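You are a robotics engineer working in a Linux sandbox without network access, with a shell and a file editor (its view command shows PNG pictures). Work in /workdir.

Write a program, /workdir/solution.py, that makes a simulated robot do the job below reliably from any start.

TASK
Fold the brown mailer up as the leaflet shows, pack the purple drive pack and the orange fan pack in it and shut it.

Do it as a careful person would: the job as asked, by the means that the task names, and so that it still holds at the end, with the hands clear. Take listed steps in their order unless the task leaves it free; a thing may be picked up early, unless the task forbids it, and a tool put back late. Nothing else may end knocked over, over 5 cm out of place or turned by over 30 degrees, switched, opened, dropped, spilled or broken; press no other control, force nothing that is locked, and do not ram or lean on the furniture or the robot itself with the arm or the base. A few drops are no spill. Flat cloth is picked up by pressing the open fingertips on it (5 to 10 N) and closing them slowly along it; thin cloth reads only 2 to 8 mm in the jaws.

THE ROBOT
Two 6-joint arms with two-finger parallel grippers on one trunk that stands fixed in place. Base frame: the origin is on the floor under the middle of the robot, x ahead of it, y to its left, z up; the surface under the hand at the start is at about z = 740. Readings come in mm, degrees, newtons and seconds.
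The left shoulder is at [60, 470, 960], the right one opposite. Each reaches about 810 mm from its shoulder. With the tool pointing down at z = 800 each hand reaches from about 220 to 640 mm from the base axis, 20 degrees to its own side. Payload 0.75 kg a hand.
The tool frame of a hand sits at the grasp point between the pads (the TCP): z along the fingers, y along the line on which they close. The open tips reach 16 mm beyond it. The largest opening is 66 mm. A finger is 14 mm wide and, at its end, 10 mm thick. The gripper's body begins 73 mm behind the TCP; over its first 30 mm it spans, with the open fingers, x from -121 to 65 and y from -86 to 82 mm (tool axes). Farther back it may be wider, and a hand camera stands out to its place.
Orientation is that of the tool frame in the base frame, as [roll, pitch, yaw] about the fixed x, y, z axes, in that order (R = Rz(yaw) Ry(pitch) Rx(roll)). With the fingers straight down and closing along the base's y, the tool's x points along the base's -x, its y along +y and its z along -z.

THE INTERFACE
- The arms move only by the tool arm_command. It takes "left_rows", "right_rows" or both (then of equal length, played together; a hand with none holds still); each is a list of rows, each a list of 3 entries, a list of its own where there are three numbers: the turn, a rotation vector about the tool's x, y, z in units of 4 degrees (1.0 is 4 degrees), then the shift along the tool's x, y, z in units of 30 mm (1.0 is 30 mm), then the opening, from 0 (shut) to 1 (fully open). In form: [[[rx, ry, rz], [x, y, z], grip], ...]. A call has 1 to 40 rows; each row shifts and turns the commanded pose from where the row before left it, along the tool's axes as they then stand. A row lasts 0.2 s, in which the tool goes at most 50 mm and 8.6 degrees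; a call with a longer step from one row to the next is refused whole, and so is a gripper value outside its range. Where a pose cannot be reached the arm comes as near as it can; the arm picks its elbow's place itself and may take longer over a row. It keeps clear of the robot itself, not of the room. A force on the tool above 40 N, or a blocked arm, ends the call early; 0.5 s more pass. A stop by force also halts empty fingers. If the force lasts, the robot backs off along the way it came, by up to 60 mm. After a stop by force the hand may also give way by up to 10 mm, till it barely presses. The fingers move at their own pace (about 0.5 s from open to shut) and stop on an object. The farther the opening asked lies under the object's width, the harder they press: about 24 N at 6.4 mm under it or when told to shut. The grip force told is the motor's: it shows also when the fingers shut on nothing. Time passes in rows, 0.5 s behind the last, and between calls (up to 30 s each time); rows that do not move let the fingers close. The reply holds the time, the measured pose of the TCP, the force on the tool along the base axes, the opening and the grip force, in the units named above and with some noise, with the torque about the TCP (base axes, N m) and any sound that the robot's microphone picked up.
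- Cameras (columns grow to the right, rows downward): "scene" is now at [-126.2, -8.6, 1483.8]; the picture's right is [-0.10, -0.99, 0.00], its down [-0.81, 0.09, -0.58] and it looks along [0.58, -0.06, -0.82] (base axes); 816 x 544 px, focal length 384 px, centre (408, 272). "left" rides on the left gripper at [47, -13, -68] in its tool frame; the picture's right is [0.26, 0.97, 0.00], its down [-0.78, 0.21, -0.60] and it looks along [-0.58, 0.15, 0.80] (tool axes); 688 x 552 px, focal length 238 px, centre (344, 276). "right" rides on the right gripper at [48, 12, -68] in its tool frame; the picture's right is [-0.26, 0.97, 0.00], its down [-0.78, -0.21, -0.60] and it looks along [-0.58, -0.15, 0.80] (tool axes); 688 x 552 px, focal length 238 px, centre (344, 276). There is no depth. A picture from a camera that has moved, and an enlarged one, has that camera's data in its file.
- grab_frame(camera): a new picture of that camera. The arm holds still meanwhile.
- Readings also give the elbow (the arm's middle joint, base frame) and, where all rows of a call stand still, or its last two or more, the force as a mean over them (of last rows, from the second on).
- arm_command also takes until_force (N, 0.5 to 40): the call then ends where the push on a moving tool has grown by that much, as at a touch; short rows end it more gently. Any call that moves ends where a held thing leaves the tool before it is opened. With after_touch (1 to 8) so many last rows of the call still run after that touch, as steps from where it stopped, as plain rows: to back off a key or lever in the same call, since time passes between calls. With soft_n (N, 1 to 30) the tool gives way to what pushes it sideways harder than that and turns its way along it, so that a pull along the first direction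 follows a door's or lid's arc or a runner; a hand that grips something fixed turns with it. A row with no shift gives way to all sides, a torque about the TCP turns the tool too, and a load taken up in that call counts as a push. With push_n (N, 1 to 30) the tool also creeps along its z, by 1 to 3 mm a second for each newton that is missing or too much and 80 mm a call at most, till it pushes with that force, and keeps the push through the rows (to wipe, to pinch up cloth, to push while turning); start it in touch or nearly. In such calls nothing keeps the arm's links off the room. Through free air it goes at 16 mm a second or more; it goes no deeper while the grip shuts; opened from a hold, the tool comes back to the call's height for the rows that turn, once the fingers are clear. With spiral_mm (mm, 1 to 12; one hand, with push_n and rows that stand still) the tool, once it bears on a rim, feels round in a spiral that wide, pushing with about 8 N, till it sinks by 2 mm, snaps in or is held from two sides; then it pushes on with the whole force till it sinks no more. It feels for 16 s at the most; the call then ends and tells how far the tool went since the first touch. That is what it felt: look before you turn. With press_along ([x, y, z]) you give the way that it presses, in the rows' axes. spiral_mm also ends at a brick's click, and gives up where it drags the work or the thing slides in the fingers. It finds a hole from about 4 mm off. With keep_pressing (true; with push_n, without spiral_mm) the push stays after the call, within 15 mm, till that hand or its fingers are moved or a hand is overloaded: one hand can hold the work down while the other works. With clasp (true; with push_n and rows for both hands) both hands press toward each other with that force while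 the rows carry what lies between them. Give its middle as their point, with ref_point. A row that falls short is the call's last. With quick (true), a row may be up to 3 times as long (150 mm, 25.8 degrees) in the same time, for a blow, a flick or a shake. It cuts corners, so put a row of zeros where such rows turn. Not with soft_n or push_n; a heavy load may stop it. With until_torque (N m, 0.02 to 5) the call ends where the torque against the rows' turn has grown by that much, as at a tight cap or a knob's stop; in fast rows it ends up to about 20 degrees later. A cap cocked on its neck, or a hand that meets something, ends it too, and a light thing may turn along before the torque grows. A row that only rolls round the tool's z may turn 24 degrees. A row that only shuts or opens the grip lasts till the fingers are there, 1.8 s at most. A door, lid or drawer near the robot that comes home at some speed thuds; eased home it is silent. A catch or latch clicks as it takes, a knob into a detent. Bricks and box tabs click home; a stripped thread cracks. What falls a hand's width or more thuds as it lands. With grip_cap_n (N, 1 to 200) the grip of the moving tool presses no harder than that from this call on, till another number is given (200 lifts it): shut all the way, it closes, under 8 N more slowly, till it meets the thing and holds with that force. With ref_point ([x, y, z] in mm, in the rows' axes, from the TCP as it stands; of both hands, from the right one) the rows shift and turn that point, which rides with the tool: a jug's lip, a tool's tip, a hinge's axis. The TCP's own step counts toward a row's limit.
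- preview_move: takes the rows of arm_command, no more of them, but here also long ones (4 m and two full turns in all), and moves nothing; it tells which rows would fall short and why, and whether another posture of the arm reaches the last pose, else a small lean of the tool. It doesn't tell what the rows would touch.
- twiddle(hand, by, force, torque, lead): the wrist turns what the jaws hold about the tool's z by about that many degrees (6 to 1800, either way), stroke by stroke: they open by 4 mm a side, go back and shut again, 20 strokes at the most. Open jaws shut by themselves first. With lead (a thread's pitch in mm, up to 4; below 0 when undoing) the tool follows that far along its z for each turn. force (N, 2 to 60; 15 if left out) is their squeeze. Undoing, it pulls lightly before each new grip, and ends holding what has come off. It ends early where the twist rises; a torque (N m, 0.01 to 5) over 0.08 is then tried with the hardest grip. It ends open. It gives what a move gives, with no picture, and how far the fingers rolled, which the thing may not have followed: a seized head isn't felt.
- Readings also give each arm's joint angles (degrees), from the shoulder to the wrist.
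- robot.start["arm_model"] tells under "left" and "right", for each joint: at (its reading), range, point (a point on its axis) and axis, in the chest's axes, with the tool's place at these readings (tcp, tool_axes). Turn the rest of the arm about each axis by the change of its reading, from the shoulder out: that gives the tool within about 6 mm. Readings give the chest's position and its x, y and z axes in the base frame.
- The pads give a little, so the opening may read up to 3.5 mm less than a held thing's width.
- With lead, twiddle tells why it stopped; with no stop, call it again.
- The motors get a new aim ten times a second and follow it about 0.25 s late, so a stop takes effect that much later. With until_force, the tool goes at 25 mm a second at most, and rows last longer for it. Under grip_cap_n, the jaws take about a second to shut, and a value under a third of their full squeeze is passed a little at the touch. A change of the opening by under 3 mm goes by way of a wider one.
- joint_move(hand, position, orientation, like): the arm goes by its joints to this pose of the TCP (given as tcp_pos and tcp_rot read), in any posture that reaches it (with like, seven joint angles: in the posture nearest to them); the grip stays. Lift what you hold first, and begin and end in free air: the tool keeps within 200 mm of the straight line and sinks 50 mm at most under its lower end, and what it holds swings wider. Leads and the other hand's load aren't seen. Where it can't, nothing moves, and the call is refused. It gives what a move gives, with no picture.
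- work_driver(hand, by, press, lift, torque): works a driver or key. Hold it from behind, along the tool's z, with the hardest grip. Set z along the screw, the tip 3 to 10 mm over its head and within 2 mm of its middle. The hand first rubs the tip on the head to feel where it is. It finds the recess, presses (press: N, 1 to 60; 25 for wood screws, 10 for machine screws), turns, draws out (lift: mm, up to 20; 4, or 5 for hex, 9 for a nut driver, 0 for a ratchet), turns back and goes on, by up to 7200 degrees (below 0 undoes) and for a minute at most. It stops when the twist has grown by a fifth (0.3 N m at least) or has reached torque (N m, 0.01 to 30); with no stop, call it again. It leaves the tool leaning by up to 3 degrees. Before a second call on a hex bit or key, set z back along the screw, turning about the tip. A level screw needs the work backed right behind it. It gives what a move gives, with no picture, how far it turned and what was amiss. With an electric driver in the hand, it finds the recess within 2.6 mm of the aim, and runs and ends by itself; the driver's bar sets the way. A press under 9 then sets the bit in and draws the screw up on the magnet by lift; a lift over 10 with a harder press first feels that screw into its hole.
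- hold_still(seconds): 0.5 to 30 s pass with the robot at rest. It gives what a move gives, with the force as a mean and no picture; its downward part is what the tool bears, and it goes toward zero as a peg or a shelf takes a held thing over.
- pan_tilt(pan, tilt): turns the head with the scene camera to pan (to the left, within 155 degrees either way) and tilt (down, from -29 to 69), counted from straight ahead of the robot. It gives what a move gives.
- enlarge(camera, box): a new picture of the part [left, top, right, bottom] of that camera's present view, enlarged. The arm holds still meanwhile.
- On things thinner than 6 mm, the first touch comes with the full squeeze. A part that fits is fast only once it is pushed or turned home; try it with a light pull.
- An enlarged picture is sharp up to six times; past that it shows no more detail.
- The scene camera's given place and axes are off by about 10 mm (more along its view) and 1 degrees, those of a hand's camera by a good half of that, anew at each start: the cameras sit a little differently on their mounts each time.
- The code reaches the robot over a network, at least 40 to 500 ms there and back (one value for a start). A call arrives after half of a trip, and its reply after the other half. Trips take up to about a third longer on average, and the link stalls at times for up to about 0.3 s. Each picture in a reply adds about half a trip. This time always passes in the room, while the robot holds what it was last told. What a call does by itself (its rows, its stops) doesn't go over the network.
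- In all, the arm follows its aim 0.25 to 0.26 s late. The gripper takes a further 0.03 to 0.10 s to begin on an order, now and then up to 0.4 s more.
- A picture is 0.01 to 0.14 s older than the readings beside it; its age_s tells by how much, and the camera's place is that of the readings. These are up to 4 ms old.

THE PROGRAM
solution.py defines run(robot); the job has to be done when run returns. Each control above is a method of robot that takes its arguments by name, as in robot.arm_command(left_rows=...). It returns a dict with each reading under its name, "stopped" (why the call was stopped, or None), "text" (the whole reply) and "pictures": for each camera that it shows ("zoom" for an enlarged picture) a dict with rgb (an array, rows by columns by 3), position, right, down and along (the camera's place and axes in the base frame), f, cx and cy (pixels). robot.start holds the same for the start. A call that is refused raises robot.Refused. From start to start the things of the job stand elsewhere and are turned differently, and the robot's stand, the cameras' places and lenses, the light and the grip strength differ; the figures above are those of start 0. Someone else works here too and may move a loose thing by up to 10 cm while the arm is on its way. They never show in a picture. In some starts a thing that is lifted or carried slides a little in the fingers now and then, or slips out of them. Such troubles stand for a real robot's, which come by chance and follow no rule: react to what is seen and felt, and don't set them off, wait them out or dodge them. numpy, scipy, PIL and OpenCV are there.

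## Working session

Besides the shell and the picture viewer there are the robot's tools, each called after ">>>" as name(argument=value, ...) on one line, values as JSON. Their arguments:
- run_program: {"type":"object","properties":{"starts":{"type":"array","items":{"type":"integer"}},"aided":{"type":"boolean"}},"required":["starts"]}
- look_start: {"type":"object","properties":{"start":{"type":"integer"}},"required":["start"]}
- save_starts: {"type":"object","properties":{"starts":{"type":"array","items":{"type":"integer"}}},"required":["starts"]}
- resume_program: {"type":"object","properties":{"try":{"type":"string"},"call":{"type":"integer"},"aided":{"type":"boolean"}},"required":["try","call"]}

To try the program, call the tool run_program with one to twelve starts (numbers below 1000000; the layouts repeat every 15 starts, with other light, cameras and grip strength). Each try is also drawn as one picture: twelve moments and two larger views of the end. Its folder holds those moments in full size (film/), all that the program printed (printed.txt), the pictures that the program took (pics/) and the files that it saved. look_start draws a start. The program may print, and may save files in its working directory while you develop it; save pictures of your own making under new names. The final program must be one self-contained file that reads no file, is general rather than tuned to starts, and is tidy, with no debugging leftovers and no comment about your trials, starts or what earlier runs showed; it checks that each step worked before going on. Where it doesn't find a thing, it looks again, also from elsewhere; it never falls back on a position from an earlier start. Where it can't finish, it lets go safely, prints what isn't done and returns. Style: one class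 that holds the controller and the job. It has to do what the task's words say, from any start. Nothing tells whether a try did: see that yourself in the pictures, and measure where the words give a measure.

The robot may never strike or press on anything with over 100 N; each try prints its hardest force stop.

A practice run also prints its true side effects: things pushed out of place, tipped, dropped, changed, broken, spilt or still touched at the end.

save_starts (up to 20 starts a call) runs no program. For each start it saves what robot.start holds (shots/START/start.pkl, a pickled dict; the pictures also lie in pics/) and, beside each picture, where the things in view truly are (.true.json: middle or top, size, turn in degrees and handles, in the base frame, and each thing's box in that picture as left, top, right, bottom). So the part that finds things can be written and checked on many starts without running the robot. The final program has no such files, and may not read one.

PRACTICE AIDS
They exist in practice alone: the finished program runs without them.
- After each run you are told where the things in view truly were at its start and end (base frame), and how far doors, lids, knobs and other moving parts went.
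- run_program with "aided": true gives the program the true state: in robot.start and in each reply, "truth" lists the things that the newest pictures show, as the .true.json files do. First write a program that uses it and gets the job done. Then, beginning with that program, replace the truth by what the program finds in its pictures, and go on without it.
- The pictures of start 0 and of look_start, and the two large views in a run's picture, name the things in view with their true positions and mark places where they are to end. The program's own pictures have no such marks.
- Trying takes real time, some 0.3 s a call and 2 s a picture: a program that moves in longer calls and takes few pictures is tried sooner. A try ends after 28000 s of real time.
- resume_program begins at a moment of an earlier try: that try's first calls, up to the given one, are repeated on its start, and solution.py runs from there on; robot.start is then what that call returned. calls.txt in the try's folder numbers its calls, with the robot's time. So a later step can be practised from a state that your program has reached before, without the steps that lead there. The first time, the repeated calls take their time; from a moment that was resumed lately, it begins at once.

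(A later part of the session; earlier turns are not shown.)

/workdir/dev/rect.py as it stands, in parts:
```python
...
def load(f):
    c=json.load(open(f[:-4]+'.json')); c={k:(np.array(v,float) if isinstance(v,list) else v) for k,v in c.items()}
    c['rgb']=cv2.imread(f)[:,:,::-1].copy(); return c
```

```bash
cd /workdir && cat > /tmp/leaf.py <<'E'
import glob,json,numpy as np,cv2
for d in sorted(glob.glob('/workdir/runs/06[45]_start*')):
    fs=sorted(glob.glob(d+'/pics/*_scene.png')); o=[]
    for f in (fs[1],fs[-1]):
        p=json.load(open(f[:-4]+'.json')); im=cv2.imread(f,0); A=np.c_[p['right'],p['down'],p['along']]
        xs,ys=np.arange(850,450,-1.),np.arange(400,-400,-1.)
        P=np.dstack([*np.meshgrid(ys,xs)[::-1],np.full((len(xs),len(ys)),752.)])
        L=(P-p['position'])@A; o.append(cv2.remap(im,np.float32(p['f']*L[...,:2]/L[...,2:]+(p['cx'],p['cy'])),None,cv2.INTER_CUBIC))
    o=np.dstack([o[1],o[1],o[0]]); cv2.putText(o,d.split('/')[-1],(3,15),0,.6,(255,0,255),2)
    cv2.imwrite('/tmp/leaf_'+d.split('start')[-1]+'.png',o)
ims=[cv2.imread(f'/tmp/leaf_{s}.png') for s in (4784,449068,179774,530366)]
cv2.imwrite('/tmp/m.png',np.vstack([np.hstack(ims[:2]),np.hstack(ims[2:])]))
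E
python3 /tmp/leaf.py; for d in runs/06[45]_start*; do echo "$d: $(cmp -s $d/solution.py solution.py && echo same) $(tail -n 3 $d/printed.txt | tr '\n' '|' | cut -c1-220)"; done
```

```text
runs/064_start179774: same The mailer is folded, packed and shut.|
runs/064_start186547: same The mailer is folded, packed and shut.|
runs/064_start280288: same The mailer is folded, packed and shut.|
runs/064_start364549: same The mailer is folded, packed and shut.|
runs/064_start367536: same The mailer is folded, packed and shut.|
runs/064_start374853: same The mailer is folded, packed and shut.|
runs/064_start598014: same The mailer is folded, packed and shut.|
runs/064_start879533: same The mailer is folded, packed and shut.|
runs/064_start889832: same The mailer is folded, packed and shut.|
runs/064_start890910: same The mailer is folded, packed and shut.|
runs/064_start916996: same The mailer is folded, packed and shut.|
runs/064_start936890: same The mailer is folded, packed and shut.|
runs/065_start22857: same The mailer is folded, packed and shut.|
runs/065_start281860: same The mailer is folded, packed and shut.|
runs/065_start449068: same The mailer is folded, packed and shut.|
runs/065_start4784: same The mailer is folded, packed and shut.|
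runs/065_start530366: same The mailer is folded, packed and shut.|
runs/065_start540306: same The mailer is folded, packed and shut.|
runs/065_start689217: same The mailer is folded, packed and shut.|
runs/065_start738285: same The mailer is folded, packed and shut.|
runs/065_start751841: same The mailer is folded, packed and shut.|
runs/065_start906323: same The mailer is folded, packed and shut.|
runs/065_start934540: same The mailer is folded, packed and shut.|
runs/065_start950209: same The mailer is folded, packed and shut.|
```

View /tmp/m.png

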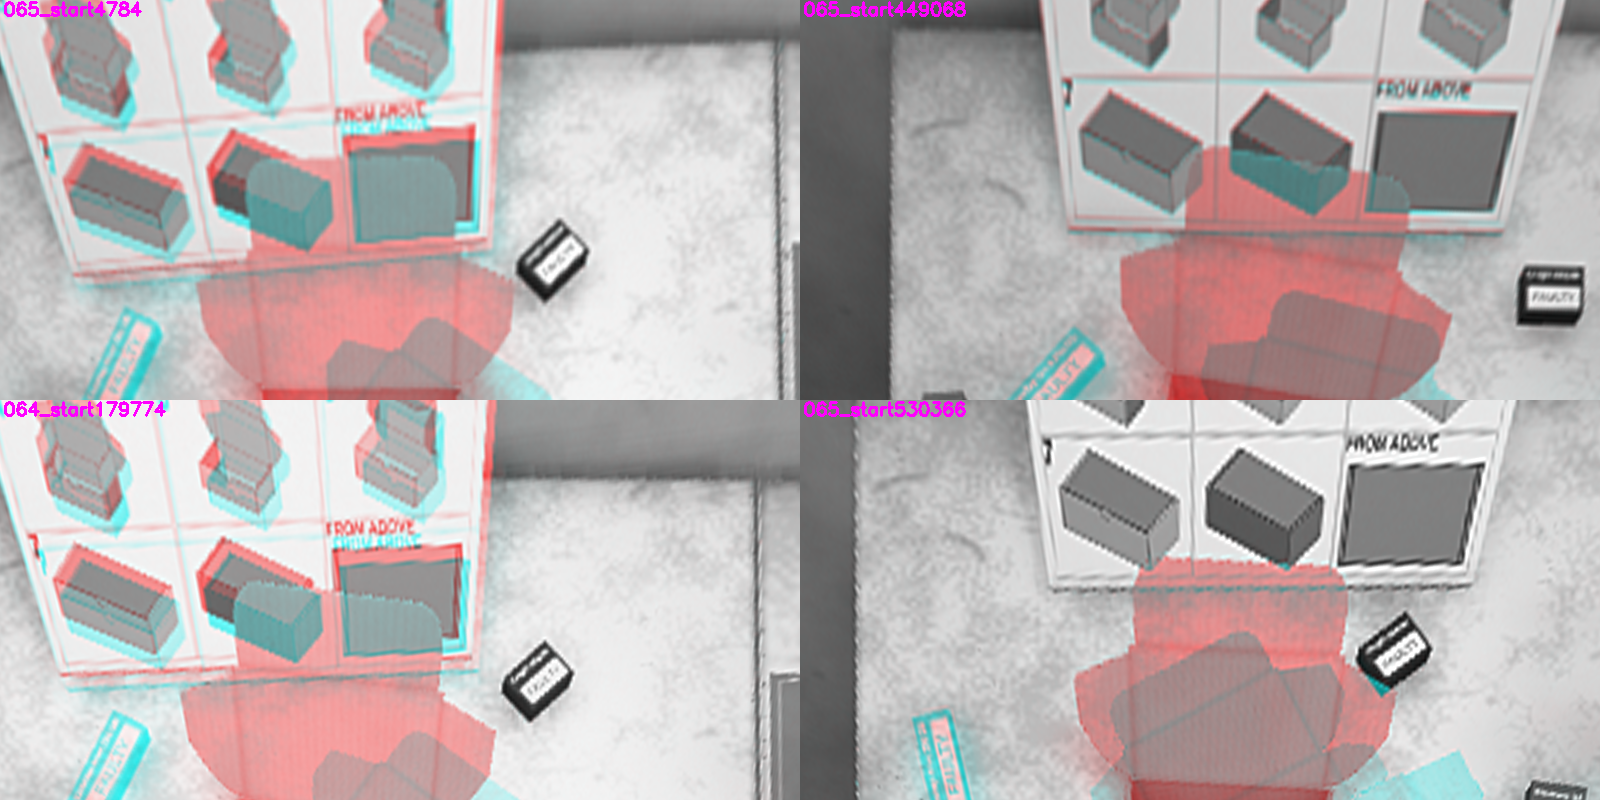

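```bash
cd /workdir && python3 - <<'E'
import glob,cv2,numpy as np
fs=[f for f in sorted(glob.glob('/tmp/leaf_*.png')) if f.split('_')[-1][:-4] not in ('4784','449068','179774','530366')]
ims=[cv2.resize(cv2.imread(f)[:300],None,fx=.6,fy=.6,interpolation=cv2.INTER_AREA) for f in fs]
print(len(ims))
cv2.imwrite('/tmp/m.png',np.vstack([np.hstack(ims[i:i+4]) for i in range(0,20,4)]))
E
```

```text
20
```

View /tmp/m.png

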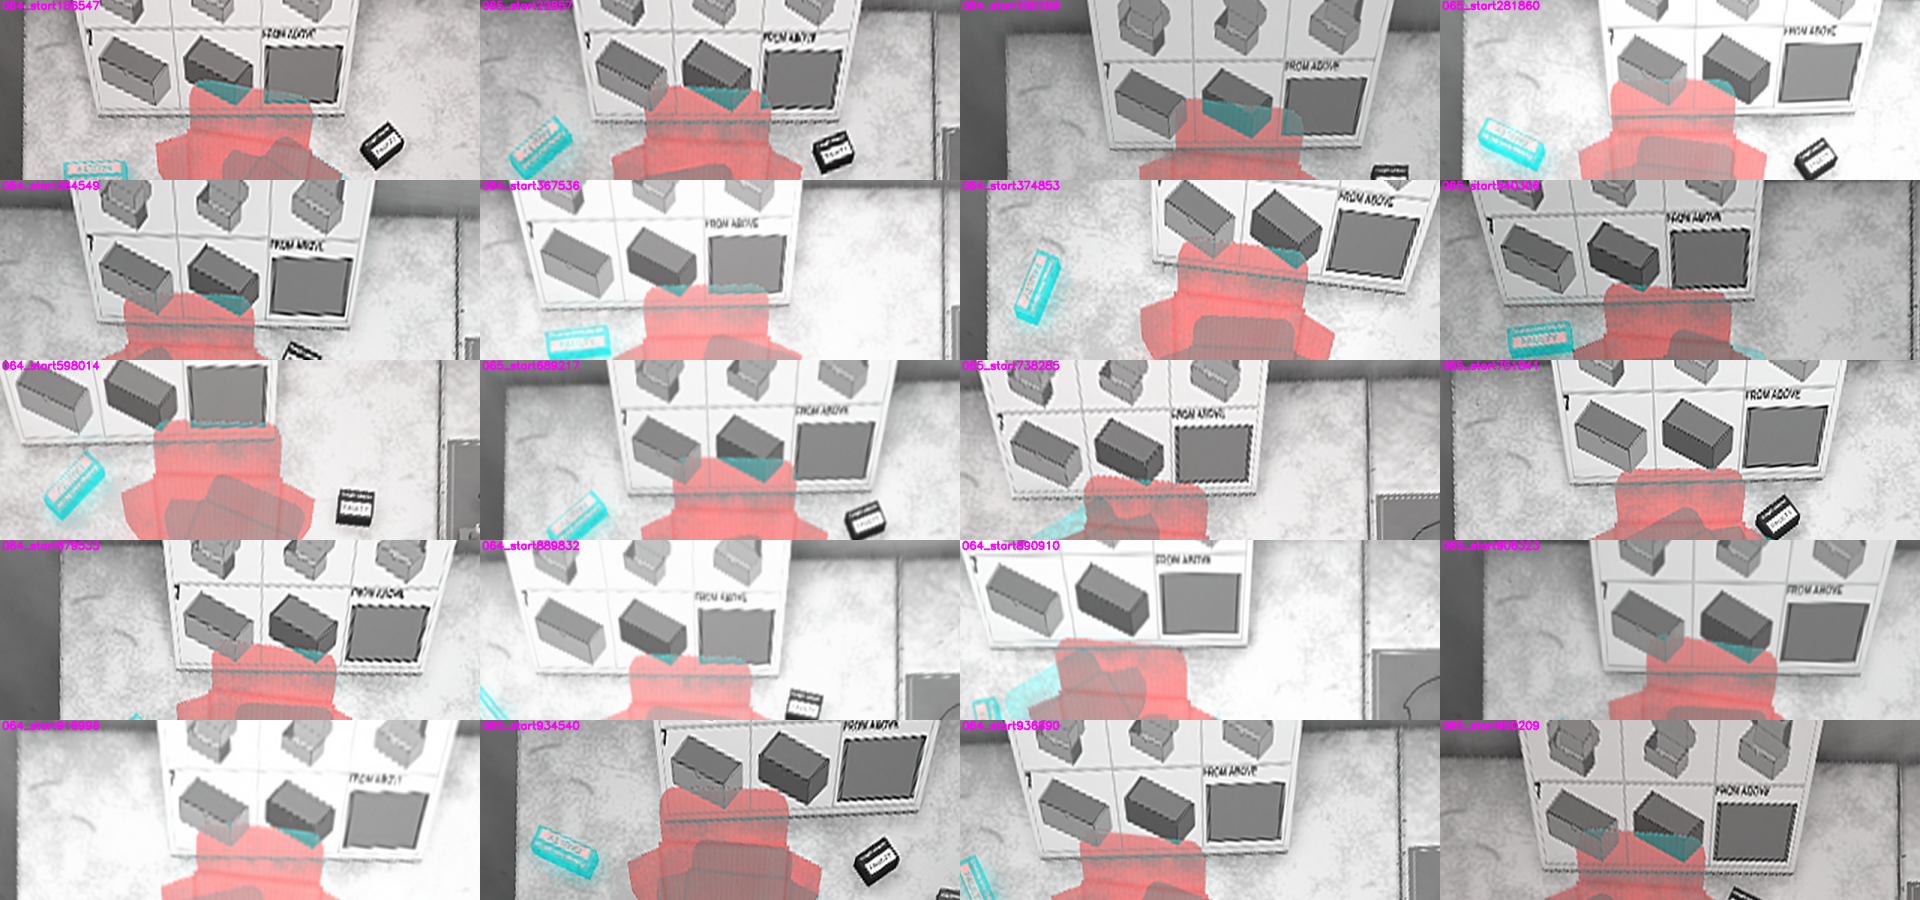

